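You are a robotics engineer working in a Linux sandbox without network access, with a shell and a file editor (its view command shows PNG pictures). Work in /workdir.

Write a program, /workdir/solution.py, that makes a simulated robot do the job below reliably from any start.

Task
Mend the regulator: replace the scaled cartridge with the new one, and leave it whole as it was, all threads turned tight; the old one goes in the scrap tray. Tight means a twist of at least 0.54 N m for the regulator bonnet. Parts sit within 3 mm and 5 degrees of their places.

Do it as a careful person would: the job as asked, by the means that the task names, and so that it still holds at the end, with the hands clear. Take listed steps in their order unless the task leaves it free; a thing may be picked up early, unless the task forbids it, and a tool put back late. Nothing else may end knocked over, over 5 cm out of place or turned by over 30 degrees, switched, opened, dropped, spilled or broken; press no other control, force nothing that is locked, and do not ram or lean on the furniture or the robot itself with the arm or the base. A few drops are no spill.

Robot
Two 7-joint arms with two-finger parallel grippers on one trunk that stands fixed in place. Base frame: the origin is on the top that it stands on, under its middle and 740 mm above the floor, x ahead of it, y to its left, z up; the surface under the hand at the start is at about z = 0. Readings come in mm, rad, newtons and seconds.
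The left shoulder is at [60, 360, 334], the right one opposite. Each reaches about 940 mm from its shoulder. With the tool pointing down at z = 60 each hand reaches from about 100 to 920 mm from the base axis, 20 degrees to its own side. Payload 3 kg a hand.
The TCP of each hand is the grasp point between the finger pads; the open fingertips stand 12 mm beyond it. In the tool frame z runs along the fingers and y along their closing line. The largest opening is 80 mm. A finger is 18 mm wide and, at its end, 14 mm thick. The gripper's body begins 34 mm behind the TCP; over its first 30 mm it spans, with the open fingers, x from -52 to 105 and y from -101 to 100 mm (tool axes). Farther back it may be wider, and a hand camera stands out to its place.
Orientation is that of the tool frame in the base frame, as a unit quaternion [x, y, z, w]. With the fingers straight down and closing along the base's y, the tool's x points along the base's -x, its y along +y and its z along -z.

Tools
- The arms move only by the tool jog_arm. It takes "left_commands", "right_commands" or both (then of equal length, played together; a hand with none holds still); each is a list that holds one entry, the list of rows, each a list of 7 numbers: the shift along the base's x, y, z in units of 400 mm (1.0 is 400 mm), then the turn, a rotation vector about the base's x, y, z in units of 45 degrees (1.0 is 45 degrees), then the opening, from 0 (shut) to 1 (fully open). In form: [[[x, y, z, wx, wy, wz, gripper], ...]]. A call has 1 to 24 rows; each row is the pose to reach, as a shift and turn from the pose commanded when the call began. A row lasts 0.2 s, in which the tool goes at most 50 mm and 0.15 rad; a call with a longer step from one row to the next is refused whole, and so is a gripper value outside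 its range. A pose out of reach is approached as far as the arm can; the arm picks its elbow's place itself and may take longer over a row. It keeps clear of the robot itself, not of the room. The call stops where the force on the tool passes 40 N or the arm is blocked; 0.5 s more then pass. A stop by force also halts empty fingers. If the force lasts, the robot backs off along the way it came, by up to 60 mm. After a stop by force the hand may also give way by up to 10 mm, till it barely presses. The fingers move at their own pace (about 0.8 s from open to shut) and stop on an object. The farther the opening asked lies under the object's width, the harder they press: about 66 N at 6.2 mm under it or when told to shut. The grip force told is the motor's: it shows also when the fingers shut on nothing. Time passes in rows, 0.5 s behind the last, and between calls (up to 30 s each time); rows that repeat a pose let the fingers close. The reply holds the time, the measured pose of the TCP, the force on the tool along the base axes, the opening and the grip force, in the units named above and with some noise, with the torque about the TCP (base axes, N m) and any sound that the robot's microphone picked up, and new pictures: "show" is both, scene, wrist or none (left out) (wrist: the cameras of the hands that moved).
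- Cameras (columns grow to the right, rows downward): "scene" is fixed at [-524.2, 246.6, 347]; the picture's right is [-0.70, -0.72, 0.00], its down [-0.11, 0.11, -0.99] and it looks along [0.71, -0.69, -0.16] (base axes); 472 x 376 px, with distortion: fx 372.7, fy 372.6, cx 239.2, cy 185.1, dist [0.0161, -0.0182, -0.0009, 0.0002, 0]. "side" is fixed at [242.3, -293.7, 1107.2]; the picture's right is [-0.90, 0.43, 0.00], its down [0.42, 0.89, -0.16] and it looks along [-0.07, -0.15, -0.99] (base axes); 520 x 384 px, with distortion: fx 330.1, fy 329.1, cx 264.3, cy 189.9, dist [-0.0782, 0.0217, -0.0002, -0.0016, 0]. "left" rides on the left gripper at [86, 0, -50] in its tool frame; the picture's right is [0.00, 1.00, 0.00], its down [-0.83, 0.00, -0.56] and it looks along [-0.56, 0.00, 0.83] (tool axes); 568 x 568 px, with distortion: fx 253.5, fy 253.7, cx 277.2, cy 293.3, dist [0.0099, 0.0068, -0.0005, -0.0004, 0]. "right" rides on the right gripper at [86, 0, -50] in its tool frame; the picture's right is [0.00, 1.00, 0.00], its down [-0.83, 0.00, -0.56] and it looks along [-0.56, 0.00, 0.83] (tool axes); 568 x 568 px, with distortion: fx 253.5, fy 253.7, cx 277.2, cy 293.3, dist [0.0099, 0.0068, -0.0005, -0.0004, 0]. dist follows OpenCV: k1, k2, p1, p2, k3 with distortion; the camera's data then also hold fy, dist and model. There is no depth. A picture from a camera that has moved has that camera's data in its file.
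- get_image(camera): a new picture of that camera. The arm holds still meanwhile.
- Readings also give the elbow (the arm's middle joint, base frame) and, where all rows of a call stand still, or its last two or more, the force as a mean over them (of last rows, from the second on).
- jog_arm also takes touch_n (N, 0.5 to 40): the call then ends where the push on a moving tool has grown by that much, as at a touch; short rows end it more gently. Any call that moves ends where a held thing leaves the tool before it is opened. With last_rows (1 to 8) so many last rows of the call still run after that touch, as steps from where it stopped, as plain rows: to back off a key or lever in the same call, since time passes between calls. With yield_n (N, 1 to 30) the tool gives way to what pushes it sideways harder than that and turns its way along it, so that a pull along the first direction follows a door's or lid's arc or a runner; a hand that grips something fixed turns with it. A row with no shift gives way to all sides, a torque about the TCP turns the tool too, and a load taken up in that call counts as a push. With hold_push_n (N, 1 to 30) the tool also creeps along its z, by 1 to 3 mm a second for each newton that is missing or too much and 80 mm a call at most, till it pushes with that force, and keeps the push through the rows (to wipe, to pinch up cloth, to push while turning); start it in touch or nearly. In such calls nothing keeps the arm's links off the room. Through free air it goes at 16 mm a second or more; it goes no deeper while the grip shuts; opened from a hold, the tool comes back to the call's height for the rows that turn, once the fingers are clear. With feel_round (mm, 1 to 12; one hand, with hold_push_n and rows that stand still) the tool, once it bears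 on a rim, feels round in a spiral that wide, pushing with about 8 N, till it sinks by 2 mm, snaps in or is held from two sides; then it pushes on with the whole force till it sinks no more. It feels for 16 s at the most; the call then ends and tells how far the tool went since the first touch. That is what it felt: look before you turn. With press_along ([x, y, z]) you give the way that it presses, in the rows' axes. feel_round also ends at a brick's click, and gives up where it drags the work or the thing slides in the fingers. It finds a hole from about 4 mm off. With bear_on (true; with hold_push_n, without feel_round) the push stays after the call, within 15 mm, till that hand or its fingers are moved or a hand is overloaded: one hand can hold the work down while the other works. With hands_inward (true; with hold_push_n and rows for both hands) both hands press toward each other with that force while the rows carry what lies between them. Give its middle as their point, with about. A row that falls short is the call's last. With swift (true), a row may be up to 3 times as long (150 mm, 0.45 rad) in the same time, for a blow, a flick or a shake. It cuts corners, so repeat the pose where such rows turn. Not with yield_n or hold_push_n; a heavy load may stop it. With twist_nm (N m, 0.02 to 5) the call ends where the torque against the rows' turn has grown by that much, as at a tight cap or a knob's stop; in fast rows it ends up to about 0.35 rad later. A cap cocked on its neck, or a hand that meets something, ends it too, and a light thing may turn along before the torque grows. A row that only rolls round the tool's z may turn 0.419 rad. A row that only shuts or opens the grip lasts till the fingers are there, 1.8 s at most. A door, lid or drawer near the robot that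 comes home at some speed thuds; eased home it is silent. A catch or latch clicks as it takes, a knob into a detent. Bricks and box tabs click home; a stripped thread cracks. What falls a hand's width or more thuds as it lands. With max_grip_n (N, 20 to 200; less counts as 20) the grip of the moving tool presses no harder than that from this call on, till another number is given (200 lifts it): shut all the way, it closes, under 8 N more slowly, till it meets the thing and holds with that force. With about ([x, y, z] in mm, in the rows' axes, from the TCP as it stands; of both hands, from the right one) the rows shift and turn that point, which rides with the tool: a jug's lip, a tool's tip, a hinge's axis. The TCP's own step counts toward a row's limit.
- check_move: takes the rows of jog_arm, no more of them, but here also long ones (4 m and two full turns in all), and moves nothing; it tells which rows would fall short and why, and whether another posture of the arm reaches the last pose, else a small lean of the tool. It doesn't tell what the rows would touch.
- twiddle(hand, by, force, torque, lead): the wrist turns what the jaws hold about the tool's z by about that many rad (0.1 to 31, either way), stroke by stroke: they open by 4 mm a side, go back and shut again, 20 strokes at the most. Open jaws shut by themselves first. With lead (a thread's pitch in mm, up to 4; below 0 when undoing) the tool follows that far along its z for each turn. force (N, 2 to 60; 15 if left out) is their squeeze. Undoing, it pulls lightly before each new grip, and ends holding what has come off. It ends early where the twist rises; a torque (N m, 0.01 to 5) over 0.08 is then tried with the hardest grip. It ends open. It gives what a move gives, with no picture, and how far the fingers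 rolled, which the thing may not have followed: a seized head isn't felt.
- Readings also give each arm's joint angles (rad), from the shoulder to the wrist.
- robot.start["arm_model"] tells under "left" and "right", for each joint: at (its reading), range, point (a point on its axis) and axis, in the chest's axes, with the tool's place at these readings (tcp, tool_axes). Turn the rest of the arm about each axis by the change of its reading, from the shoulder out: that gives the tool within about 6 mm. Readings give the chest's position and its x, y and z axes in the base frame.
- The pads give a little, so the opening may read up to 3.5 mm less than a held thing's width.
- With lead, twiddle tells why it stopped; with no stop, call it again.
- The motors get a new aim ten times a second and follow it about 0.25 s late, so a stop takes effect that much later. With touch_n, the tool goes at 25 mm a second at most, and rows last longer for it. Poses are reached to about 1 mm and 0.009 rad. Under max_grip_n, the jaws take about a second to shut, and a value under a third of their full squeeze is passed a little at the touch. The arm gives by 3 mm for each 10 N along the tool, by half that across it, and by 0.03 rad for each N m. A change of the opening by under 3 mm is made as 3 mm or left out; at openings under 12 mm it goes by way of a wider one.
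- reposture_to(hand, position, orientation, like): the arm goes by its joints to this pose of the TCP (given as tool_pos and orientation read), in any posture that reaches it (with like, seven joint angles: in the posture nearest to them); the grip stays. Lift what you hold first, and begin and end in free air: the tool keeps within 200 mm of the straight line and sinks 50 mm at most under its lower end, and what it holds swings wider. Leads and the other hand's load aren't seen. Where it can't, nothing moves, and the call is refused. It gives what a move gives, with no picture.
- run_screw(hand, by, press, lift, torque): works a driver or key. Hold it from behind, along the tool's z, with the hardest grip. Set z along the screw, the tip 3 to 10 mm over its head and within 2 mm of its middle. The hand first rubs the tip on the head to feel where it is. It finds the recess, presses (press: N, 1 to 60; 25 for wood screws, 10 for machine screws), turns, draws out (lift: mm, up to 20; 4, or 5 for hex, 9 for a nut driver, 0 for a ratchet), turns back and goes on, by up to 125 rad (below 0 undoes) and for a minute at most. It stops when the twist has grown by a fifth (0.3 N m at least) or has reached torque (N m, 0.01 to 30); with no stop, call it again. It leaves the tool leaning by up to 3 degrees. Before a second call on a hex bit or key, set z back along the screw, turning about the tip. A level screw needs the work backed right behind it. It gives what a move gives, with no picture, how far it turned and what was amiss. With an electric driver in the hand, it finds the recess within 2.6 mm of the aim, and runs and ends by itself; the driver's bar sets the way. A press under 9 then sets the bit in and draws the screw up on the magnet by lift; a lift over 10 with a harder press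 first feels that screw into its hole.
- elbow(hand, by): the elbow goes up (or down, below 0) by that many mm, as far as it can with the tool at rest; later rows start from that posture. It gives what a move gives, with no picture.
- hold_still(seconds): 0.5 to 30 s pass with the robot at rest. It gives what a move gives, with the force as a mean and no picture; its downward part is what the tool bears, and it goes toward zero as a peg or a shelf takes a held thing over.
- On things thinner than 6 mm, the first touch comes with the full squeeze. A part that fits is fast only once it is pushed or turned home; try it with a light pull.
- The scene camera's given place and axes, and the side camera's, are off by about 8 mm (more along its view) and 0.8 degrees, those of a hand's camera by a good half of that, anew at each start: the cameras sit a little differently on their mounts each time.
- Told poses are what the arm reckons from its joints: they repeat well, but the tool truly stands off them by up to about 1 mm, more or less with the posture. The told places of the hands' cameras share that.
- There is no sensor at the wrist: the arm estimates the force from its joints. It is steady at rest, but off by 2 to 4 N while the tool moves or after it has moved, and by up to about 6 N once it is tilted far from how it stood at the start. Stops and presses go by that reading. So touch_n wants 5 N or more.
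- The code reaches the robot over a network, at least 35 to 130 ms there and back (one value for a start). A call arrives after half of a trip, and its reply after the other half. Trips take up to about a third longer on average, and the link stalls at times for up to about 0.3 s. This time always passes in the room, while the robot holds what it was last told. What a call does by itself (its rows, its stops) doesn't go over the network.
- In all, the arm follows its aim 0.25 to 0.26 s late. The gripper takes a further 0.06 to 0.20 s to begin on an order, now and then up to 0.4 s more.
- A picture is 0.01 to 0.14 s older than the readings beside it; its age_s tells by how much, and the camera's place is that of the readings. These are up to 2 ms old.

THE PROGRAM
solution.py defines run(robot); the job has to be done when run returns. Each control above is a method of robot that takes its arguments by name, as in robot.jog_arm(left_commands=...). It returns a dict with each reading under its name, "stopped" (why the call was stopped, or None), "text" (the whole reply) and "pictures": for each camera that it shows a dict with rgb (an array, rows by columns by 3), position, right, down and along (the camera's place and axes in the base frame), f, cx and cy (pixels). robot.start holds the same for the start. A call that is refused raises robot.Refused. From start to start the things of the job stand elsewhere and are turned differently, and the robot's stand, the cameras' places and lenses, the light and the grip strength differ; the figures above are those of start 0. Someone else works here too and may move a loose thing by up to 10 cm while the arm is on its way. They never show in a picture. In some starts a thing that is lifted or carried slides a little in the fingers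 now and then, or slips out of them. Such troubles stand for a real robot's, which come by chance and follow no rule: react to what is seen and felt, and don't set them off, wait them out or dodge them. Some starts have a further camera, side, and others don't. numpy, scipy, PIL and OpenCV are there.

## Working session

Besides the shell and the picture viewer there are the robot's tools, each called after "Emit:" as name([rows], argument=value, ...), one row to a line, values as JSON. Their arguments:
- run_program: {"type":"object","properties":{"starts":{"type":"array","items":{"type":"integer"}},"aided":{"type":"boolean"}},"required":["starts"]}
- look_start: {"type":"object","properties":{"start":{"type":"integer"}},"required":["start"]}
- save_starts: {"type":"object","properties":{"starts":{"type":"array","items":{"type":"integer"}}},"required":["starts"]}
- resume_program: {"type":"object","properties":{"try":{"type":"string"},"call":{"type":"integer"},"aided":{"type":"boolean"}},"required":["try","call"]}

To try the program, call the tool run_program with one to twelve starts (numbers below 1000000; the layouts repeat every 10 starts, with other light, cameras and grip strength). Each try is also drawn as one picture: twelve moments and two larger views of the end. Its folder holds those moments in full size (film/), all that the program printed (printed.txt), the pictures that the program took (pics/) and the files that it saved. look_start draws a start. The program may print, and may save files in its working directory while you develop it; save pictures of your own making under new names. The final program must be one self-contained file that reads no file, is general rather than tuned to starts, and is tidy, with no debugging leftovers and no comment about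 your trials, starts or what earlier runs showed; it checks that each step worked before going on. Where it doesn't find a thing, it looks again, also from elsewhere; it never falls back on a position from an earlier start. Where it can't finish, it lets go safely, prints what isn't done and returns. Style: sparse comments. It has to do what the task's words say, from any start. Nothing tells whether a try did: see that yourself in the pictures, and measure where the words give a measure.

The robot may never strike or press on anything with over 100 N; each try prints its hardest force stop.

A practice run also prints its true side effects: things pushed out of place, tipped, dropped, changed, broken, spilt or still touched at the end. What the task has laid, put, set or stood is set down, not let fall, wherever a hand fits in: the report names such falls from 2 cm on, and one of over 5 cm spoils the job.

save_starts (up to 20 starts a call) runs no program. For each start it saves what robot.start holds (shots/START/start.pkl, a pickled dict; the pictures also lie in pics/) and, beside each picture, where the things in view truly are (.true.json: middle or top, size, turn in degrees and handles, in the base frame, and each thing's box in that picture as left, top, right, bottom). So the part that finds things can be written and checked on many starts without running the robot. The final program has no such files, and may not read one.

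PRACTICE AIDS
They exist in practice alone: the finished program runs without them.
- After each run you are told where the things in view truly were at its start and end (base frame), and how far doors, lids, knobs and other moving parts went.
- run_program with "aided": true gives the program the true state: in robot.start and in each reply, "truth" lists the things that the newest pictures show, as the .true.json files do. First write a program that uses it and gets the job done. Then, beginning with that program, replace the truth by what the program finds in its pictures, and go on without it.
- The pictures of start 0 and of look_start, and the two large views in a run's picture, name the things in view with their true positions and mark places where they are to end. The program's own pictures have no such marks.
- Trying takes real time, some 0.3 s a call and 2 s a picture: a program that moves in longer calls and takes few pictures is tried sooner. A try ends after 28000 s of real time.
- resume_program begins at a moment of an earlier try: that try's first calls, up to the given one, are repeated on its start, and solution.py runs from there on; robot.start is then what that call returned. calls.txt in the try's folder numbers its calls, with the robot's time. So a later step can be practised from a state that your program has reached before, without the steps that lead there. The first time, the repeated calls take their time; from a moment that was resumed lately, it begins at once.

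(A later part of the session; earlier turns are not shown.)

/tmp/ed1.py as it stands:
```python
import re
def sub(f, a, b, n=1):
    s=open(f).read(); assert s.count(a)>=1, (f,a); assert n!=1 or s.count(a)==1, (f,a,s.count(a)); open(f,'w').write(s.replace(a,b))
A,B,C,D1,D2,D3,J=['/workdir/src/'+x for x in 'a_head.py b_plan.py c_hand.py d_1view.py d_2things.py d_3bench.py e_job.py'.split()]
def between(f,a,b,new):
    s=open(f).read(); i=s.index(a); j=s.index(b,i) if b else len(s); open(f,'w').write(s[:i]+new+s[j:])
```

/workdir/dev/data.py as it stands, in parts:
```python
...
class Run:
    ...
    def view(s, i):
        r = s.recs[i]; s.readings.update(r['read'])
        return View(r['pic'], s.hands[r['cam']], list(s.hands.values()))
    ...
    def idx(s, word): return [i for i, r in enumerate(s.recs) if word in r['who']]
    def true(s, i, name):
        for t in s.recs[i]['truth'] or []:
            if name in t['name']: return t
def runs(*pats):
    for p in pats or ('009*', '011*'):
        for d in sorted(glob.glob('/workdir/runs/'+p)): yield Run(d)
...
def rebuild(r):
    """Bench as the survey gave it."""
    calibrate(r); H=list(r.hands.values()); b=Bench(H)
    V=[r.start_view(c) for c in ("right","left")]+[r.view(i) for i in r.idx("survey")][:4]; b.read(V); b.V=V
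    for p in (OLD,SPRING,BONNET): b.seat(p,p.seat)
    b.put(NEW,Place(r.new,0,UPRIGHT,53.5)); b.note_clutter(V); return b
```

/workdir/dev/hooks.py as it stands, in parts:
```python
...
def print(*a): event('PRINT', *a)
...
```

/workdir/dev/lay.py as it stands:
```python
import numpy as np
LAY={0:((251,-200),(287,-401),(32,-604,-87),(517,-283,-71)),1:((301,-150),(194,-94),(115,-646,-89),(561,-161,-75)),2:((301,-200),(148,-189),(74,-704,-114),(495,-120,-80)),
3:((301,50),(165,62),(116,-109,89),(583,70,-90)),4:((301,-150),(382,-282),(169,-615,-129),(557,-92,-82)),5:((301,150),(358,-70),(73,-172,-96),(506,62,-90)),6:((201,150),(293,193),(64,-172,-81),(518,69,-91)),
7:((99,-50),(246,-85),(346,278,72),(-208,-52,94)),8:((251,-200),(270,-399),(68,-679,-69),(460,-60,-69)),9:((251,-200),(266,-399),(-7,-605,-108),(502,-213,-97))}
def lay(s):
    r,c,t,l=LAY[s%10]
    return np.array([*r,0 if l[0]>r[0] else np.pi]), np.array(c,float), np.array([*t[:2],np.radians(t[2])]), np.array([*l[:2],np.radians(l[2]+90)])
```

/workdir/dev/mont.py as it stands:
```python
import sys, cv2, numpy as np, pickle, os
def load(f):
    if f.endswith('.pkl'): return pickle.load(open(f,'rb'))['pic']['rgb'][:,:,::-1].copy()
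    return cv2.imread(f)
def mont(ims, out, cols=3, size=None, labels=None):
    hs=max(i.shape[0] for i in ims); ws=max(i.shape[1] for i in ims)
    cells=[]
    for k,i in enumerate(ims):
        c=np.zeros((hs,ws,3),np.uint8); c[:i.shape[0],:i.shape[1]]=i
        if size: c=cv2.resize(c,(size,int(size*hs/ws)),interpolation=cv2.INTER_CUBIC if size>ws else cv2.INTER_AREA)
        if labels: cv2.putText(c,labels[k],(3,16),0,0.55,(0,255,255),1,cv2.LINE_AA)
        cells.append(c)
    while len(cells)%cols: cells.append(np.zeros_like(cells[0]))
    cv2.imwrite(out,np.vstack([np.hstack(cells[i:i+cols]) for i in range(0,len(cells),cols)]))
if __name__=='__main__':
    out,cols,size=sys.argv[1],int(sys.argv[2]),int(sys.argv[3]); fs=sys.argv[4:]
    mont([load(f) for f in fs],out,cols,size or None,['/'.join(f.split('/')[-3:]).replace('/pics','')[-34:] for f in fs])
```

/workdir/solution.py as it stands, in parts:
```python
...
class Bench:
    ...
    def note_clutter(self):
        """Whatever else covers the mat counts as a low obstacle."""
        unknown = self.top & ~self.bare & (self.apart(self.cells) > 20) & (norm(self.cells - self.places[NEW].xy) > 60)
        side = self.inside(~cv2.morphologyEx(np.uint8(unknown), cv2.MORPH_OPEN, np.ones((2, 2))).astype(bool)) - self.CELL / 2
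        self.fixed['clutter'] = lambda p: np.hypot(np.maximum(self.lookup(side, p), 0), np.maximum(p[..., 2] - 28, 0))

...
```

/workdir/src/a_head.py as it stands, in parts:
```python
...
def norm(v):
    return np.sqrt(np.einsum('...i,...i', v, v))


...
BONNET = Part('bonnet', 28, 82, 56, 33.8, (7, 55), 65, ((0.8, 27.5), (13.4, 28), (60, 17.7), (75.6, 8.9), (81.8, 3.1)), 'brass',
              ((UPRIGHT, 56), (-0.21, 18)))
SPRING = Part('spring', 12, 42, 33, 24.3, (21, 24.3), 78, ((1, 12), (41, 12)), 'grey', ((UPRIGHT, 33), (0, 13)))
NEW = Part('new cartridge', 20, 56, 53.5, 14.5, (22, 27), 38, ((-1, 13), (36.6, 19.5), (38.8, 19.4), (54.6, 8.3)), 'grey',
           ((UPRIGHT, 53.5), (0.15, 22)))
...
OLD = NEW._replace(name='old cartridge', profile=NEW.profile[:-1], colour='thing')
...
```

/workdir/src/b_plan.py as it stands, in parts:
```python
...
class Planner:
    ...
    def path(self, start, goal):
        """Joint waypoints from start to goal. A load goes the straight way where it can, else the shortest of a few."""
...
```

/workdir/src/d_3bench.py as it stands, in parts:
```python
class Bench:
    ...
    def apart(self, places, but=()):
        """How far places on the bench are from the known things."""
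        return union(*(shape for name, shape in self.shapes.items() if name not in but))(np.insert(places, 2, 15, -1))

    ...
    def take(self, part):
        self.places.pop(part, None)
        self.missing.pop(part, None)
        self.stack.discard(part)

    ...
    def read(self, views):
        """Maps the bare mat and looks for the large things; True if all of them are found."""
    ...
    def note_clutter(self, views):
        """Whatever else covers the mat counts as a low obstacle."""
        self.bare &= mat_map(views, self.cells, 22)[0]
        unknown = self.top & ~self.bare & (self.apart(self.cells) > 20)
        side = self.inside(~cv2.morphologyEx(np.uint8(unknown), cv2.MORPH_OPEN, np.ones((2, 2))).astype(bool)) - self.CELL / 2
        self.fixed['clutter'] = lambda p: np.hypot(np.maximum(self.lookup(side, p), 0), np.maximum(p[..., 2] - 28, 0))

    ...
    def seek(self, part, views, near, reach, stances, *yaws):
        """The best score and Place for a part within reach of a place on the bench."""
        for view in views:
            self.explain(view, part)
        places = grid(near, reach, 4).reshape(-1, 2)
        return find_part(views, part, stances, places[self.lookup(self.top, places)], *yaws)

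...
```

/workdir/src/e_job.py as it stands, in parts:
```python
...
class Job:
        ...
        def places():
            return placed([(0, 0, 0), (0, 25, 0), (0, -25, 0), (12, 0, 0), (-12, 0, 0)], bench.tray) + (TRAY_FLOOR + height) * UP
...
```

View /workdir/view/a.png

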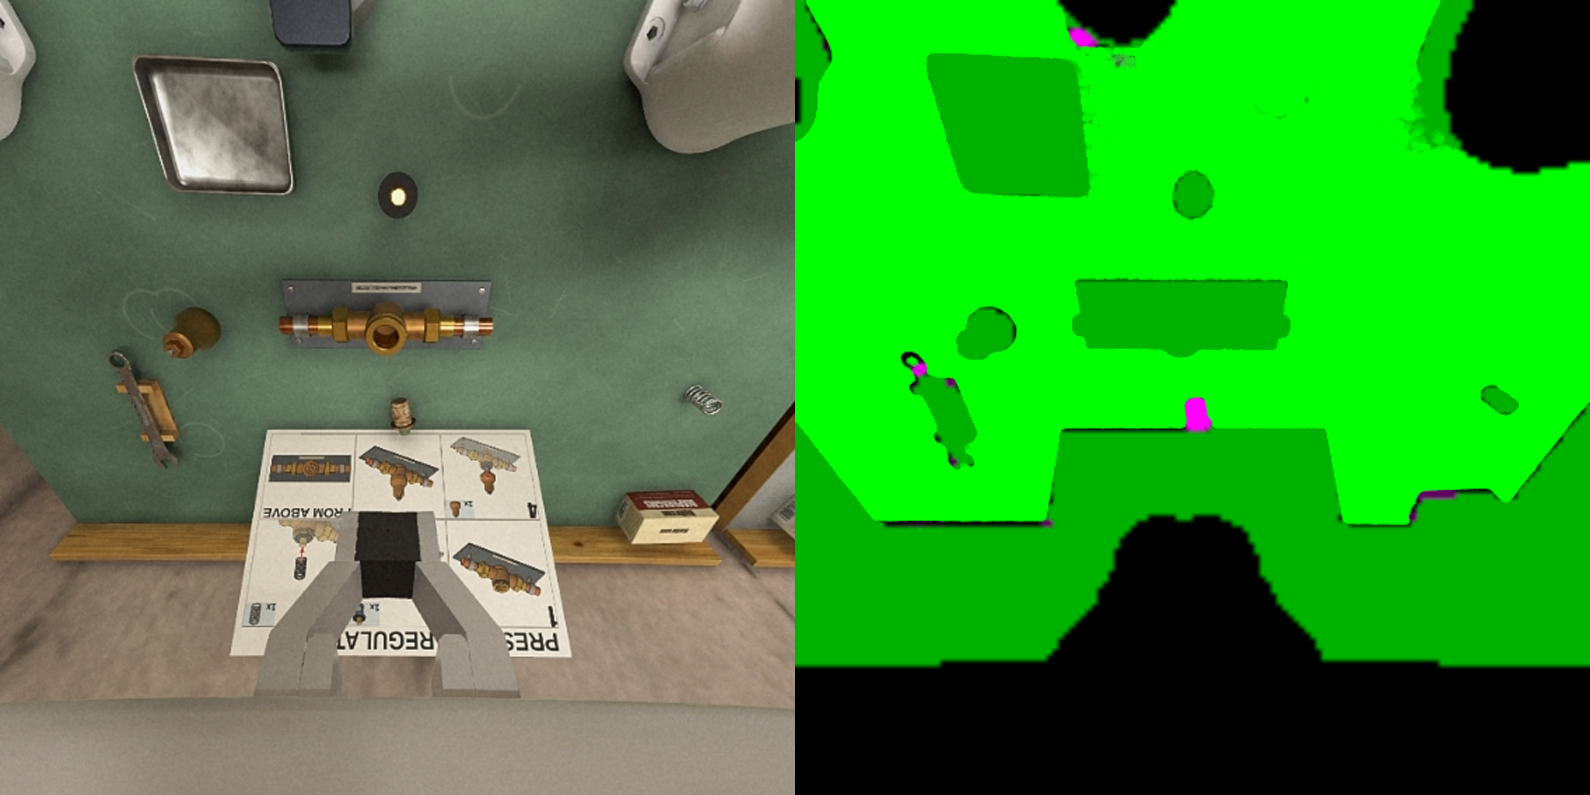

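```bash
cd /workdir; cat > /tmp/e.py <<'E'
exec(open('/tmp/ed1.py').read())
sub(D3,"(self.apart(self.cells) > 20)\n","(self.apart(self.cells) > 20) & (norm(self.cells - self.places[NEW].xy) > 60)\n")
E
python3 /tmp/e.py; cat > /tmp/c8.py <<'E'
import sys; sys.path.insert(0,'/workdir/dev')
from data import *
for r in runs('013*'):
    b=rebuild(r); cl=b.fixed.pop('clutter'); b.take(NEW)
    S=[b.seek(NEW,[v],b.regulator,800,NEW.stances[:1]) for v in b.V]
    T=[s for s,p in S if p and norm(p.xy-r.new)<20]; F=[s for s,p in S if p and norm(p.xy-r.new)>20]
    out='T %s F %s'%(np.array(T),np.array(F)); b.fixed['clutter']=cl
    for i in r.idx('approach'):
        w=r.recs[i]['who']; part,nm=(NEW,'new') if 'fit_new' in w else (BONNET,'bonnet') if 'screw_on' in w else (SPRING,'spring')
        if 'scrap' in w: continue
        for p in (OLD,SPRING,BONNET): b.take(p)
        t=r.true(i,nm if nm!='bonnet' else 'regulator bonnet')
        if not t: continue
        v=r.view(i); s,p=b.seek(part,[v],np.array(t['centre'][:2]),136,part.stances[:1])
        out+=' | %s %.2f %.0f'%(nm[0],s,norm(p.xy-t['centre'][:2]) if p else -1)
    print(r.n,out,flush=True)
E
python3 /tmp/c8.py
```

```text
22 T [0.36 0.46 0.78 0.54] F [0.2] | n 0.86 4 | n 0.59 3 | s 1.00 1 | s 0.94 1 | b 0.98 2 | b 0.83 0
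25 T [0.73 0.63 0.6  0.78] F [0.17 0.1 ] | n 1.00 0 | n 0.44 4 | s 0.99 1 | s 0.95 1 | b 0.96 0 | b 0.85 2
40 T [0.82 0.63 0.79 0.62 0.71] F [0.06] | n 1.00 1 | n 0.75 3 | s 1.00 2 | s 0.17 4 | s 0.99 0 | s 0.93 3 | b 0.97 1 | b 0.82 3 | b 0.89 1 | b 0.83 2
41 T [0.24 0.42 0.73 0.45] F [0.23 0.08] | n 0.88 2 | n 0.58 4 | s 1.00 2 | s 1.00 1 | b 0.97 1 | b 0.78 2
42 T [0.41 0.51 0.57 0.39] F [0.19 0.13] | n 0.85 3 | n 0.72 3 | s 1.00 3 | s 1.00 2 | b 0.96 1 | b 0.79 2
43 T [0.54 0.34 0.63 0.53] F [0.21 0.18]
44 T [0.82 0.92 0.47 0.71 0.82] F [0.27] | n 0.87 1 | n 0.53 6 | s 0.87 1 | s 0.85 1 | b 0.93 2 | b 0.79 1
45 T [0.45 0.67 0.42 0.72] F [0.12 0.1 ] | n 0.99 1 | n 0.42 3 | s 0.99 1 | s 0.95 0 | b 0.95 0 | b 0.79 2
46 T [0.41 0.86 0.82 0.54 0.77] F [0.18] | n 0.98 2 | n 0.57 3 | s 0.98 2 | s 0.86 1 | b 0.92 1 | b 0.63 1
47 T [0.81 0.77 0.5  0.59] F [0.] | n 1.00 1 | n 0.86 3 | s 1.00 3 | s 1.00 2 | b 0.94 2 | b 0.75 1
48 T [0.9  0.67 0.66 0.52 0.71] F [] | n 0.87 1 | n 0.43 3 | s 0.99 1 | s 0.95 1 | b 0.93 1 | b 0.60 2
49 T [0.45 0.53 0.49 0.67] F [0.1  0.27] | n 1.00 1 | n 0.90 2 | s 1.00 1 | s 0.91 5 | s 1.00 2 | s 0.95 2 | b 0.93 2 | b 0.69 1
```

```bash
cd /workdir; cat dev/build.sh; wc -l src/*.py dev/*.py; cat dev/hooks.py
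```

```text
#!/bin/bash
cd /workdir
case $1 in
 truth) cat src/a_head.py src/b_plan.py src/c_hand.py dev/truth_eyes.py src/e_job.py dev/hooks.py > solution.py;;
 dev) cat src/a_head.py src/b_plan.py src/c_hand.py src/d_*.py src/e_job.py dev/hooks.py $2 > solution.py;;
 final) cat src/a_head.py src/b_plan.py src/c_hand.py src/d_*.py src/e_job.py > solution.py;;
esac
python3 -m py_compile solution.py
    75 src/a_head.py
   275 src/b_plan.py
   153 src/c_hand.py
   127 src/d_1view.py
   144 src/d_2things.py
   146 src/d_3bench.py
   518 src/e_job.py
    62 dev/base.py
    57 dev/data.py
    24 dev/e1.py
    26 dev/e2.py
    22 dev/e3.py
    35 dev/e4.py
    26 dev/e5.py
    53 dev/e6.py
    59 dev/geo.py
    82 dev/hooks.py
    63 dev/kin.py
     7 dev/lay.py
    17 dev/mont.py
    28 dev/t_dbg.py
    22 dev/t_plan.py
    42 dev/truth_eyes.py
  2063 total

# ---------------- development hooks ----------------
import pickle as _pk, time as _tm, traceback as _tb, inspect as _in
np.set_printoptions(precision=2, suppress=True, linewidth=220)
SEEN = {}
_LOG = open('log.txt', 'w', buffering=1)
_print = print
EVENTS = []
def log(*a): _print(*a, file=_LOG)
def event(*a): log('!!', *a); EVENTS.append(' '.join(map(str, a))[:170])
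def print(*a): event('PRINT', *a)
class Spy:
    def __init__(s, robot):
        s._r = robot; s.start = robot.start; s.Refused = robot.Refused; s.n = 0; s.k = 0; s.last = dict(robot.start); s.t0 = _tm.process_time(); s.held = {}
        s.see(robot.start)
        _pk.dump(robot.start, open('p00.pkl', 'wb'))
    def see(s, r):
        t = r.get('truth') or []
        for x in (t['things'] if isinstance(t, dict) else t):
            if x['name'] == 'scrap tray' and 'top' not in x: continue
            old = SEEN.get(x['name']); c = np.array(x.get('centre', x.get('top')))
            near = min(norm(c - s.last[h+'_tool_pos']) for h in ('left', 'right'))
            if old and near > 45 and x['name'] not in s.held and norm(c - old.get('centre', old.get('top'))) > 3 and old.get('near', 99) > 45:
                event(s.n, 'MOVED', x['name'], old.get('centre', old.get('top')), c, x.get('tilt'))
            SEEN[x['name']] = {**x, 'near': near, 'n': s.n}
    def __getattr__(s, name):
        def f(**kw):
            s.n += 1
            who = '>'.join(fr.function for fr in reversed(_in.stack(0)[1:10]) if fr.function not in ('call', 'jog', 'run', 'shift', 'toward', '<module>', 'f', '_run', 'main', 'step', 'attempt', '<genexpr>', '<lambda>', '_run_code', '_run_module_as_main', 'set_opening', 'look', 'look_round'))
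            cpu = _tm.process_time() - s.t0
            try: r = getattr(s._r, name)(**kw)
            except Exception as e:
                s.n -= 1; s.t0 = _tm.process_time()
                event(s.n, who[-30:], 'REFUSED', e); log('    ', kw.get('hand'), s.last.get(kw.get('hand', '')+'_joint angles'), np.round(kw.get('like', []), 3).tolist()); raise
            s.t0 = _tm.process_time()
            if name == 'get_image':
                s.k += 1; s.see(r)
                _pk.dump({'pic': r['pictures'][kw['camera']], 'cam': kw['camera'], 'read': {k: v for k, v in s.last.items() if k not in ('pictures', 'truth')}, 'truth': r.get('truth'), 'seen': SEEN, 'who': who}, open('p%02d.pkl' % s.k, 'wb'))
                log(s.n, who[-40:], 'PIC p%02d' % s.k, 'cpu%.1f' % cpu if cpu > 1 else ''); return r
            s.last.update(r); s.see(r)
            h = kw.get('hand') or ('left' if 'left_commands' in kw else 'right')
            R = Rotation.from_quat(r[h+'_orientation']).as_matrix()
            extra = [x for x in r['text'].split('\n') if x and not x.startswith(('head ', 'left_', 'right_', 'chest', 'clock', 'left joints', 'right joints', 'stops so far', 'stopped', 'head pan'))]
            dev = 'dev %.2f' % abs(np.array(r[h+'_joint angles']) - kw['like']).max() if 'like' in kw else ''
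            held, now = '', {}
            if r[h+'_finger_force'] > 10:
                for k, t in SEEN.items():
                    if 'centre' in t and ('cartridge' in k or 'regulator' in k) and t['n'] == s.n:
                        d = np.array(t['centre']) - r[h+'_tool_pos']
                        if norm(d) < 36 and abs(t['size'][0] - {0: 40, 1: 24, 2: 54}[int(np.searchsorted([20, 29], r[h+'_finger_gap']))]) < 3:
                            held += '[%s %s t%s]' % (k[-6:], np.round(d @ R, 0), t.get('tilt')); now[k] = d @ R
                            if k in s.held and norm(now[k] - s.held[k]) > 2.2 and 'screw' not in who: event(s.n, who[-25:], 'SLID', k, s.held[k], now[k], 't', t.get('tilt'))
            s.held = now
            stop = str(r['stopped'] or '')
            if stop and 'as much as was asked' not in stop and 'by the amount asked' not in stop: event(s.n, who[-25:], stop[:130])
            if extra: event(s.n, who[-25:], extra)
            log(s.n, who[-40:], h[0], 't%.0f' % r['clock'], 'cpu%.1f' % cpu if cpu > 1 else '', r[h+'_tool_pos'], 'y%.1f' % np.degrees(np.arctan2(-R[0,1], R[1,1])), 'F', r[h+'_force'], 'T', r[h+'_ft_torque'][2], 'g', r[h+'_finger_gap'], dev, held, 'STOP' if stop else '')
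            return r
        return f
_init = Trouble.__init__
def _ti(s, *a): _init(s, *a); event(SPY[0].n, 'TROUBLE', *a) if not isinstance(s, Refusal) else None
Trouble.__init__ = _ti
def _wrap(obj, name, fmt):
    f = getattr(obj, name) if not isinstance(obj, dict) else obj[name]
    def g(*a, **k):
        r = f(*a, **k); log('   #', name, *fmt(r, *a)); return r
    setattr(obj, name, g) if not isinstance(obj, dict) else obj.__setitem__(name, g)
def _tr(part):
    t = [v for k, v in SEEN.items() if part.name.replace('old', 'scaled') in k]
    return ('true', t[0].get('centre'), t[0].get('tilt'), t[0].get('yaw')) if t else ()
_wrap(globals(), 'find_part', lambda r, v, part, *a: (part.name, '%.2f' % r[0], r[1] and np.r_[r[1].xy, r[1].yaw, r[1].rise], *_tr(part)))
_wrap(globals(), 'trace', lambda r, *a: (r[0], '%.2f' % r[1]))
_wrap(Job, 'station', lambda r, s, hand, pos, *a: (hand.name[0], pos, 'yaw %.2f lean %.2f sweep %.1f room %.0f' % r[2:]))
_wrap(Bench, 'read', lambda r, s, *a: (r, s.regulator, s.tray, s.leaflet))
_wrap(Bench, 'see_tray', lambda r, s, *a: (r, s.tray))
SPY = []
_run = run
def run(robot):
    SPY.append(Spy(robot))
    try: _run(SPY[0]); event('END t%.0f calls %d cpu %.0f' % (SPY[0].last['clock'], SPY[0].n, _tm.process_time()))
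    except Exception as e: log(_tb.format_exc()); event('EXC', repr(e), [f.name for f in _tb.extract_tb(e.__traceback__)][-5:])
    for e in EVENTS[-6:]: _print(e)
```

```bash
cd /workdir; cat src/a_head.py src/e_job.py
```

```text
"""Replaces the cartridge of a pressure regulator. Lengths are in mm, angles in rad."""
from collections import namedtuple
from itertools import islice

import cv2
import numpy as np
from scipy.optimize import least_squares
from scipy.spatial.transform import Rotation

UP = np.array([0.0, 0.0, 1.0])
TURN = 2 * np.pi
UPRIGHT = np.pi / 2
HOVER = 215.0
LEAD = 2.0
THREAD_START = 71.0
TIGHT = 0.88
LIGHT, FIRM = 6.0, 32.0
FINGERTIP = 12.0
TRAY_FLOOR = 4.0
RANDOM = np.random.default_rng(0)
SEARCH = [np.array([np.cos(a), np.sin(a), 0]) * r for r, n in ((0, 1), (1.6, 6), (3.2, 12)) for a in np.arange(n) * TURN / n]


class Trouble(Exception):
    """A step did not work."""


def spin(yaw):
    return Rotation.from_rotvec(np.multiply.outer(yaw, UP)).as_matrix()


def down(yaw, lean=0.0):
    """Fingers down; a positive lean lifts the camera's side of the hand."""
    return spin(yaw) @ Rotation.from_rotvec([0, lean + np.pi, 0]).as_matrix()


def wrap(angle):
    return (angle + np.pi) % TURN - np.pi


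def at(xy, z):
    return np.array([xy[0], xy[1], z], float)


def norm(v):
    return np.sqrt(np.einsum('...i,...i', v, v))


def unit(v):
    return v / np.maximum(norm(v), 1e-9)[..., None]


def placed(points, pose):
    """Points of a thing's own frame in the base frame; pose is x, y, yaw."""
    return np.asarray(points, float) @ spin(pose[2]).T + at(pose, 0)


# A part is round, with profile as (height, radius) pairs. The fingers take it at the height hold, where it has this width, or
# else at its waist, a (height, width) pair; seat is its foot's height in the regulator. A stance is the rise of its axis and
# the height of the held point over the bench.
Part = namedtuple('Part', 'name radius height hold width waist seat profile colour stances')
BONNET = Part('bonnet', 28, 82, 56, 33.8, (7, 55), 65, ((0.8, 27.5), (13.4, 28), (60, 17.7), (75.6, 8.9), (81.8, 3.1)), 'brass',
              ((UPRIGHT, 56), (-0.21, 18)))
SPRING = Part('spring', 12, 42, 33, 24.3, (21, 24.3), 78, ((1, 12), (41, 12)), 'grey', ((UPRIGHT, 33), (0, 13)))
NEW = Part('new cartridge', 20, 56, 53.5, 14.5, (22, 27), 38, ((-1, 13), (36.6, 19.5), (38.8, 19.4), (54.6, 8.3)), 'grey',
           ((UPRIGHT, 53.5), (0.15, 22)))
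# Verdigris makes the old cartridge's stem look like the mat.
OLD = NEW._replace(name='old cartridge', profile=NEW.profile[:-1], colour='thing')

# Where a part's held point is, and which way its axis runs from foot to top.
Place = namedtuple('Place', 'xy yaw rise z')


def axis_of(yaw, rise):
    return spin(yaw) @ [np.cos(rise), 0, np.sin(rise)]


# The job

# How a part is taken: at which height of it and what width, with the hand's turn from its axis (None for any) and the hand's
# lean; final is the lean at which it is then put in its place (None if it cannot be). Once it is held: its held point and its
# axis in the tool frame, and its Place with the yaw counted from the hand's.
Grasp = namedtuple('Grasp', 'hold width turn lean final point axis stance', defaults=(None,) * 3)


def straight(part, lean=0.0):
    return Grasp(part.hold, part.width, None, lean, lean)


def grasps(part, place):
    if place.rise == UPRIGHT:
        return [straight(part, lean) for lean in (0.0, 0.25, -0.35, 0.45)]
    tip = UPRIGHT - place.rise
    erecting = [Grasp(part.hold, part.width, turn, lean, lean + (tip if turn else -tip))
                for turn, lean in ((np.pi, -0.3), (0, 0.7), (0, 0.5), (np.pi, 0.0), (0, 0.0))]
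    holds = [(*part.waist, 0)] + [(part.height / 2, part.height, UPRIGHT)] * (part.height < 60)
    carrying = [Grasp(hold, width, turn + flip, lean, lean if part is OLD else None)
                for lean in (0.0, 0.4, 0.75) for hold, width, turn in holds for flip in (0, np.pi)]
    return carrying if part is OLD else erecting + carrying


def grip_point(part, place, grasp):
    """The TCP for a grasp; a leaning fingertip is kept off the part's shoulder and off the bench."""
    def reach(lean):
        return FINGERTIP * np.cos(lean) + 9 * abs(np.sin(lean))
    along = grasp.hold - part.hold or max(reach(grasp.final) - FINGERTIP, 0)
    point = at(place.xy, place.z) + along * axis_of(place.yaw, place.rise)
    return at(point, max(point[2], reach(grasp.lean) + 2))


class Job:
    def __init__(self, robot):
        self.robot = robot
        readings = dict(robot.start)
        self.hands = [Hand(robot, name, readings) for name in ('right', 'left')]
        self.views = [View(robot.start['pictures'][hand.name], hand, self.hands) for hand in self.hands]
        self.bench = Bench(self.hands)
        self.main = self.strokes = None
        self.scrapped = False
        self.tried_spots = []

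    # Getting about

    def other(self, hand):
        return self.hands[hand is self.hands[0]]

    def planner(self, hand, other_at_rest=False):
        other = self.other(hand)
        return Planner(hand.arm, self.bench.shapes, (other.arm, other.rest if other_at_rest and not other.resting else other.q), bool(hand.part))

    def station(self, hand, position, touch, yaw=None, lean=0.0, sweep=0.0, near=None):
        return self.planner(hand, True).station(hand.q if near is None else near, position, touch, yaw, lean, sweep)

    def best_station(self, hand, positions, touch, lean, near=None):
        stations = []
        for position in positions:
            stations.append(self.station(hand, position, touch, lean=lean, near=near))
            if stations[-1].room > 25:
                break
        return max(stations, key=lambda station: station.room)

    def choose_rest(self, hand):
        planner, regulator = self.planner(hand), self.bench.regulator[:2]
        places = [at(hand.arm.shoulder, 440) + 390 * axis_of(angle * np.sign(hand.arm.shoulder[1]), 0) for angle in (1.0, 0.6, 0.2, -0.2)]
        stations = [planner.station(hand.q, place, None) for place in places]
        hand.rest = max(stations, key=lambda station: min(station.room, 35) + min(norm(station.xy - regulator), 600) / 20).q

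    def choose_main(self):
        """The arm and the stroke that turn the bonnet best."""
        position = at(self.bench.regulator, BONNET.seat + BONNET.hold)
        for sweep, needed in ((2.6, 25), (1.8, 20), (1.2, 14), (0.8, 3)):
            options = [(self.station(hand, position, ['regulator'], sweep=sweep), hand) for hand in self.hands]
            strokes, main = max(options, key=lambda option: min(option[0].room, 45))
            if strokes.room >= needed:
                return strokes, main
        raise Trouble('neither arm can turn the bonnet')

    def retire(self, hand):
        if not hand.resting:
            hand.travel(self.planner(hand), hand.rest)

    def visit(self, hand, station):
        if station.room < 3:
            raise Trouble('a place is out of the clear reach of the arm')
        self.retire(self.other(hand))
        hand.travel(self.planner(hand), station.q)
        hand.perch = hand.q

    def descend(self, hand, position, orientation, touch):
        way = [(between, orientation) for between in np.linspace(hand.pos, position, 5)]
        if self.planner(hand).follow(hand.q, way, touch)[0][0] < 0:
            raise Trouble('the way down is not clear')
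        hand.go(position, orientation, within=0.6, touch=13)

    def rise(self, hand):
        """Straight up, or by the joints where the arm is too cramped for that."""
        try:
            if hand.pos[2] < HOVER - 5:
                hand.go(at(hand.aim, HOVER), hand.aim_rot, within=5)
        except Cramped:
            hand.travel(self.planner(hand), hand.perch)

    # Looking

    def look(self, hand):
        return View(self.robot.get_image(camera=hand.name)['pictures'][hand.name], hand, self.hands)

    def look_round(self, centres):
        """Views from high up at these places, from one side after another."""
        for centre, yaw in ((centre, yaw) for centre in centres for yaw in (0, UPRIGHT, -UPRIGHT, np.pi)):
            position = at(centre, 400) - 130 * axis_of(yaw, 0)
            for hand in sorted(self.hands, key=lambda hand: norm(hand.pos - position)):
                station = self.station(hand, position, None, yaw)
                if station.room > 20:
                    self.visit(hand, station)
                    yield self.look(hand)
                    break

    def survey(self):
        bench = self.bench
        for hand, way in zip(self.hands, (1, -1)):
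            if hand.rest is None:
                hand.rest = hand.q
                hand.go(at(hand.pos - [np.clip(hand.pos[0] - 420, 0, 60), 0, 0], 440), hand.rot)
                for _ in range(2):
                    hand.shift((0, 0, 0), way * UPRIGHT * UP, turn_step=0.3)
                    self.views.append(self.look(hand))
                hand.rest = hand.q
            find_mount([view for view in self.views if view.hand is hand and view.gap > 70])
        more = self.look_round([(280, 0), (280, -280), (280, 280)])
        while not bench.read(self.views):
            view = next(more, None)
            if view is None:
                break
            self.views.append(view)
        if bench.regulator is None or bench.tray is None:
            raise Trouble('the regulator or the scrap tray is not to be seen')
        for part in (OLD, SPRING, BONNET):
            bench.seat(part, part.seat)
        score, place = max((bench.seek(NEW, [view], bench.regulator, 800, NEW.stances[:1]) for view in self.views), key=lambda found: found[0])
        if score > 0.45:
            bench.put(NEW, place)
        else:
            self.find(NEW, bench.regulator[:2])
        bench.note_clutter(self.views)
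        for hand in self.hands:
            self.choose_rest(hand)

    def find(self, part, near):
        """Looks all over the bench for a part. Two more views of what may be the part tell how it lies."""
        bench = self.bench
        for view in self.look_round([near + (0, side) for side in (0, -300, 300)]):
            score, place = bench.seek(part, [view], near, 800, part.stances)
            views = list(islice(self.look_round([place.xy]), 2)) if score > 0.25 else []
            if views:
                score, place = bench.seek(part, views, place.xy, 80, part.stances)
                if score > 0.33:
                    bench.put(part, place)
                    return
        raise Trouble(f'the {part.name} is not to be seen')

    def probe(self, part, press=False):
        """Feels with shut fingers whether and how high a part stands in the regulator, and may press it home."""
        hand, top = self.main, at(self.bench.regulator, part.seat + part.height + FINGERTIP)
        station = self.station(hand, top, ['regulator'])
        hand.set_opening(0)
        self.visit(hand, station)
        orientation = down(station.yaw)
        self.descend(hand, top + 42 * UP, orientation, ['regulator'])
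        if hand.feel(top - 8 * UP, orientation, step=1.0, expected=top[2]):
            if press:
                hand.go(hand.pos + 2 * UP, orientation)
                hand.feel(top - 17 * UP, orientation, FIRM, 1.0, top[2])
            self.bench.seat(part, part.seat + max(hand.pos[2] - top[2], 0))
        else:
            self.bench.take(part)
            self.bench.missing[part] = top[:2]
        self.rise(hand)

    def recall(self, part):
        """Finds a part that went missing. An old cartridge that was lost over the tray and is not on the bench lies in the tray."""
        bench = self.bench
        if part in bench.missing and part in bench.stack:
            self.probe(part)
        if part in bench.missing:
            try:
                self.find(part, bench.missing[part])
            except Trouble:
                if part is not OLD or norm(bench.missing[part] - bench.tray[:2]) > 80:
                    raise
                self.scrapped = True

    def check_place(self, part, views, within):
        """Updates a part's place from the latest view; it has to be about where it was thought to be."""
        bench = self.bench
        was = bench.places[part]
        score, place = bench.seek(part, views[-1:], was.xy, 136, [was[2:]], was.yaw + np.linspace(-0.75, 0.75, 7))
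        still = place and norm(place.xy - was.xy) < within and abs(wrap(place.yaw - was.yaw)) < 0.3
        if score < (0.2 if still else 0.33 if was.rise == UPRIGHT else 0.6):
            bench.lose(part, was.xy)
            raise Trouble(f'the {part.name} is not where it was')
        pose, _ = trace(views if still else views[-1:], round_rim(part, place[2:], 72), np.r_[place.xy, place.yaw], 'thing', (5, 3, 2))
        bench.put(part, place._replace(xy=pose[:2], yaw=0.0 if place.rise == UPRIGHT else pose[2]))
        if not still:
            raise Trouble(f'the {part.name} has been moved')

    # Picking up and setting down

    def approach(self, hand, part, station, grasp):
        """Brings the open fingers round a part, on the bench or in the regulator."""
        bench, inside = self.bench, part in self.bench.stack

        def pose(above):
            place = bench.places[part]
            yaw = station.yaw if grasp.turn is None else place.yaw + grasp.turn
            top = part.height - part.hold if place.rise == UPRIGHT else part.radius
            return grip_point(part, place, grasp) + (above + top if above else 0) * UP, down(yaw, grasp.lean)
        hand.open_for(grasp.width)
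        self.visit(hand, station)
        if not inside:
            views = [self.look(hand)]
            self.check_place(part, views, 15)
            self.descend(hand, *pose(38), [part.name])
            self.check_place(part, views + [self.look(hand)], 8)
        self.descend(hand, *pose(20), ['regulator' if inside else part.name])
        position, orientation = pose(0)
        if hand.feel(position, orientation, 8):
            if hand.pos[2] > position[2] + 6:
                hand.lost = part
                raise Trouble(f'the fingers met something over the {part.name}')
            hand.go(at(position, hand.pos[2] + 1), orientation)

    def hold(self, hand, part, grasp):
        """Notes how the fingers hold a part, which now goes with the hand."""
        place = self.bench.places[part]
        hand.grasp = grasp._replace(point=(at(place.xy, place.z) - hand.pos) @ hand.rot, axis=axis_of(place.yaw, place.rise) @ hand.rot,
                                    stance=place._replace(yaw=place.yaw - hand.yaw, z=self.bench.height(part)))
        if grasp.hold == part.hold:
            hand.grasp.point[1] = 0
        self.bench.take(part)

    def pick(self, hand, part, station, grasp):
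        self.approach(hand, part, station, grasp)
        hand.grip(part, grasp.width)
        inside = part in self.bench.stack
        self.hold(hand, part, grasp)
        if inside and hand.shift(40 * UP, step=2.5):
            hand.lost = part
            hand.release()
            raise Trouble(f'the {part.name} does not come out')
        self.rise(hand)

    def fetch(self, part, goals, touch):
        """Takes a part so that its held point can be put at one of the goals; gives the hand and its station there."""
        place = self.bench.places[part]
        beside = ['regulator' if part in self.bench.stack else part.name]
        options = []
        for grasp, hand in ((grasp, hand) for grasp in grasps(part, place) for hand in (self.main, self.other(self.main))):
            yaw = None if grasp.turn is None else place.yaw + grasp.turn
            source = self.station(hand, grip_point(part, place, grasp), beside, yaw, grasp.lean)
            if source.room >= 3:
                goal = grasp.final is not None and self.best_station(hand, goals, touch, grasp.final, source.q)
                room = min(source.room, goal.room) if goal and goal.room >= 6 else source.room / 100
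                options.append((room, hand, grasp, source, goal))
                if (room if goal else source.room) > 20:
                    break
        if not options:
            self.bench.lose(part, place.xy)
            raise Trouble(f'the {part.name} is out of clear reach')
        room, hand, grasp, source, goal = max(options, key=lambda option: option[0])
        self.pick(hand, part, source, grasp)
        if room < 3:
            self.park(hand, self.hands)
            raise Trouble(f'the {part.name} cannot be taken all the way')
        return hand, goal

    def set_down(self, hand, station, z, touch):
        """Lowers the held part until it rests, which should be on a top at the height z; gives its Place."""
        part, grasp, orientation = hand.part, hand.grasp, down(station.yaw, station.lean)
        position = at(station.xy, z + grasp.stance.z - (orientation @ grasp.point)[2])
        self.descend(hand, position + 18 * UP, orientation, touch)
        if not hand.feel(position - 12 * UP, orientation, step=0.8, expected=position[2]) or hand.pos[2] > position[2] + 14:
            raise Trouble(f'the {part.name} did not come to rest')
        yaw = 0.0 if grasp.stance.rise == UPRIGHT else grasp.stance.yaw + hand.yaw
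        place = grasp.stance._replace(xy=(hand.pos + hand.rot @ grasp.point)[:2], yaw=yaw)
        hand.release()
        return place

    def park(self, hand, takers=None):
        """Puts the held part on the mat, the way it was when picked up."""
        part, stance = hand.part, hand.grasp.stance
        spots = []
        for xy in self.bench.spots(takers or [hand]):
            if len(spots) < 12 and all(norm(xy - other) > 60 for other in spots + self.tried_spots):
                spots.append(xy)
        if not spots:
            raise Trouble(f'no free place for the {part.name}')
        station = self.best_station(hand, [at(xy, max(stance.z, 17)) for xy in spots], [], hand.grasp.lean)
        self.tried_spots.append(station.xy)
        self.visit(hand, station)
        if not self.bench.is_bare(self.look(hand), station.xy):
            raise Trouble(f'no free place for the {part.name}')
        self.bench.put(part, self.set_down(hand, station, 0, []))
        self.rise(hand)

    def fit(self, part, blocked, seated, force=LIGHT):
        """Lowers a part into the regulator until its foot is at the height seated; where it lands at blocked, feels round."""
        self.recall(part)
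        if self.bench.foot(part) < seated + 4:
            return
        goal = at(self.bench.regulator, seated + part.hold)
        hand, station = self.fetch(part, [goal], ['regulator'])
        self.visit(hand, station)
        orientation = down(station.yaw, station.lean)
        home = goal - orientation @ hand.grasp.point
        self.descend(hand, home + (blocked - seated + 15) * UP, orientation, ['regulator'])
        for offset in SEARCH:
            hand.go(at(home + offset, hand.pos[2]), orientation, within=0.5)
            hand.feel(home + offset - (8 + force / 3) * UP, orientation, force, 1.0, home[2])
            # A part that has slid in the fingers hangs lower, so that the hand stops higher.
            if hand.pos[2] - home[2] < min(blocked - seated - 3.5, 16):
                self.bench.seat(part, seated)
                hand.release()
                self.rise(hand)
                return
            hand.shift(4 * UP)
        raise Trouble(f'the {part.name} does not go in')

    # The bonnet's thread

    def reach_bonnet(self):
        if self.main is None:
            strokes, hand = self.choose_main()
            self.visit(hand, strokes)
            views = []
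            for way in (-0.4, 0.4):
                hand.go(at(strokes.xy, HOVER), down(strokes.yaw + way * strokes.sweep))
                views.append(self.look(hand))
            self.bench.see_regulator(views)
            self.strokes, self.main = strokes, hand
        self.approach(self.main, BONNET, self.strokes, straight(BONNET))
        return self.main, self.strokes

    def regrip(self, way):
        """Takes the bonnet afresh, at this share of the stroke from its middle."""
        hand, place = self.main, self.bench.places[BONNET]
        hand.open_for(BONNET.width)
        hand.tie_aim()
        hand.go(at(place.xy, place.z), down(self.strokes.yaw + way * self.strokes.sweep), turn_step=0.14)
        hand.grip(BONNET, BONNET.width)

    def follow_thread(self, turn):
        self.bench.seat(BONNET, np.clip(self.bench.foot(BONNET) + LEAD * turn / TURN, BONNET.seat, THREAD_START + 1))

    def centre(self, grips):
        """Shut fingers stand evenly about the bonnet, which tells where its axis is along their closing line."""
        hand, pose = self.main, self.bench.regulator
        grips.append((hand.rot[:2, 1], hand.pos[:2]))
        lines = np.array([line for line, _ in grips])
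        offsets = np.array([line @ (xy - pose[:2]) for line, xy in grips])
        self.bench.move_regulator(pose + at(np.linalg.solve(lines.T @ lines + 0.02 * np.eye(2), lines.T @ offsets), 0))

    def unscrew(self):
        hand, strokes = self.reach_bonnet()
        grips = []
        for way in (0.5, -0.1):
            self.regrip(way)
            self.centre(grips)
        for stroke in range(int(6 * TURN / strokes.sweep)):
            self.regrip(-0.5)
            self.centre(grips)
            if hand.shift((LEAD * strokes.sweep / TURN + 1.5) * UP, strokes.sweep * UP, turn_step=0.25 if stroke else 0.1):
                raise Trouble('the bonnet does not turn')
            self.centre(grips)
            self.follow_thread(strokes.sweep)
            if self.bench.foot(BONNET) > THREAD_START - 2 and not hand.shift(12 * UP, step=1.5, touch=7):
                self.bench.seat(BONNET, hand.pos[2] - BONNET.hold)
                self.hold(hand, BONNET, straight(BONNET))
                self.rise(hand)
                return
        raise Trouble('the bonnet does not come off')

    def tighten(self, slack):
        """Turns on in small steps while the thread resists; True once it is tight, or the fingers slip at a twist high enough."""
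        twists = []
        for _ in range(11):
            self.main.shift((0, 0, 0), -0.04 * UP)
            twists.append(self.main.twist - slack)
            if min(twists[-2:]) > TIGHT - 0.1 and twists[-1] > TIGHT and len(twists) > 1:
                return True
            if len(twists) > 2 and max(twists[-3:]) < 0.25:
                return False
        return np.mean(twists[-5:]) > TIGHT - 0.15

    def screw_on(self):
        self.fit(BONNET, 89, THREAD_START)
        hand, strokes = self.reach_bonnet()
        slack = []
        for _ in range(int(7 * TURN / strokes.sweep)):
            self.regrip(0.5)
            slack.append(hand.twist)
            left, before = self.bench.foot(BONNET) - BONNET.seat, hand.yaw
            stopped = hand.shift(-(LEAD * strokes.sweep / TURN + 0.7) * UP, -strokes.sweep * UP,
                                 turn_step=0.16 if left > 1.5 else 0.1, twist_nm=0.3)
            turn = (before - hand.yaw + 0.3) % TURN - 0.3
            self.follow_thread(-turn)
            if stopped and turn < strokes.sweep - 0.45 and self.tighten(np.mean(slack)):
                if left - LEAD * turn / TURN > 2.5:
                    break
                hand.open_for(BONNET.width)
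                self.rise(hand)
                return
        hand.open_for(BONNET.width)
        self.rise(hand)
        self.unscrew()
        raise Trouble('the bonnet does not run home on its thread')

    # The steps

    def take_bonnet_off(self):
        self.recall(BONNET)
        if BONNET in self.bench.stack:
            self.unscrew()
            self.park(self.main)

    def take_spring_out(self):
        self.recall(SPRING)
        if SPRING in self.bench.stack:
            station = self.station(self.main, at(self.bench.regulator, self.bench.places[SPRING].z), ['regulator'])
            self.pick(self.main, SPRING, station, straight(SPRING))
            self.park(self.main)

    def scrap_old(self):
        def places():
            return placed([(0, 0, 0), (0, 25, 0), (0, -25, 0), (12, 0, 0), (-12, 0, 0)], bench.tray) + (TRAY_FLOOR + height) * UP
        bench = self.bench
        self.recall(OLD)
        if self.scrapped:
            return
        height = bench.height(OLD)
        hand, station = self.fetch(OLD, places(), ['tray'])
        for _ in range(4):
            self.visit(hand, station)
            bench.see_tray(self.look(hand))
            if norm(places()[:, :2] - station.xy).min() < 10:
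                self.set_down(hand, station, TRAY_FLOOR, ['tray'])
                self.scrapped = True
                self.rise(hand)
                return
            station = self.best_station(hand, places(), ['tray'], station.lean)
        raise Trouble('the scrap tray does not stay in its place')

    def fit_new(self):
        self.fit(NEW, 74, NEW.seat, FIRM)
        self.probe(NEW, press=True)
        if self.bench.foot(NEW) > NEW.seat + 2:
            raise Trouble('the new cartridge does not go home')

    def stand_clear(self):
        for hand in self.hands:
            self.retire(hand)

    def recover(self):
        """After a trouble: the hands come up, and a part that is still held goes onto the bench."""
        for hand in self.hands:
            if hand.lost:
                self.bench.lose(hand.lost, hand.pos[:2])
                hand.lost = None
            if hand.part in self.bench.stack:
                hand.release()
            self.rise(hand)
            if hand.part:
                self.park(hand)

    def let_go(self):
        """Lowers what cannot be parked onto whatever is under it."""
        for hand in self.hands:
            if hand.part and hand.feel(at(hand.pos, 0), hand.aim_rot):
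                hand.release()
                self.rise(hand)

    def attempt(self, step, tries):
        """Gives None when the step has worked, else its last trouble."""
        trouble = None
        for _ in range(tries):
            try:
                if trouble:
                    self.recover()
                return step()
            except Trouble as found:
                trouble = found
        return trouble

    def run(self):
        steps = [('find the regulator, the scrap tray and the new cartridge', self.survey, 3),
                 ('take the bonnet off', self.take_bonnet_off, 8),
                 ('take the spring out', self.take_spring_out, 8),
                 ('put the old cartridge in the scrap tray', self.scrap_old, 12),
                 ('fit the new cartridge', self.fit_new, 12),
                 ('fit the spring', lambda: self.fit(SPRING, 93, SPRING.seat), 12),
                 ('screw the bonnet on tight', self.screw_on, 12),
                 ('move the hands clear', self.stand_clear, 3)]
        for n, (_, step, tries) in enumerate(steps):
            trouble = self.attempt(step, tries)
            if trouble:
                if self.attempt(self.recover, 3):
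                    self.attempt(self.let_go, 1)
                print(f'Stopped, as {trouble}. Not done: ' + '; '.join(name for name, _, _ in steps[n:]) + '.')
                return


def run(robot):
    Job(robot).run()
```

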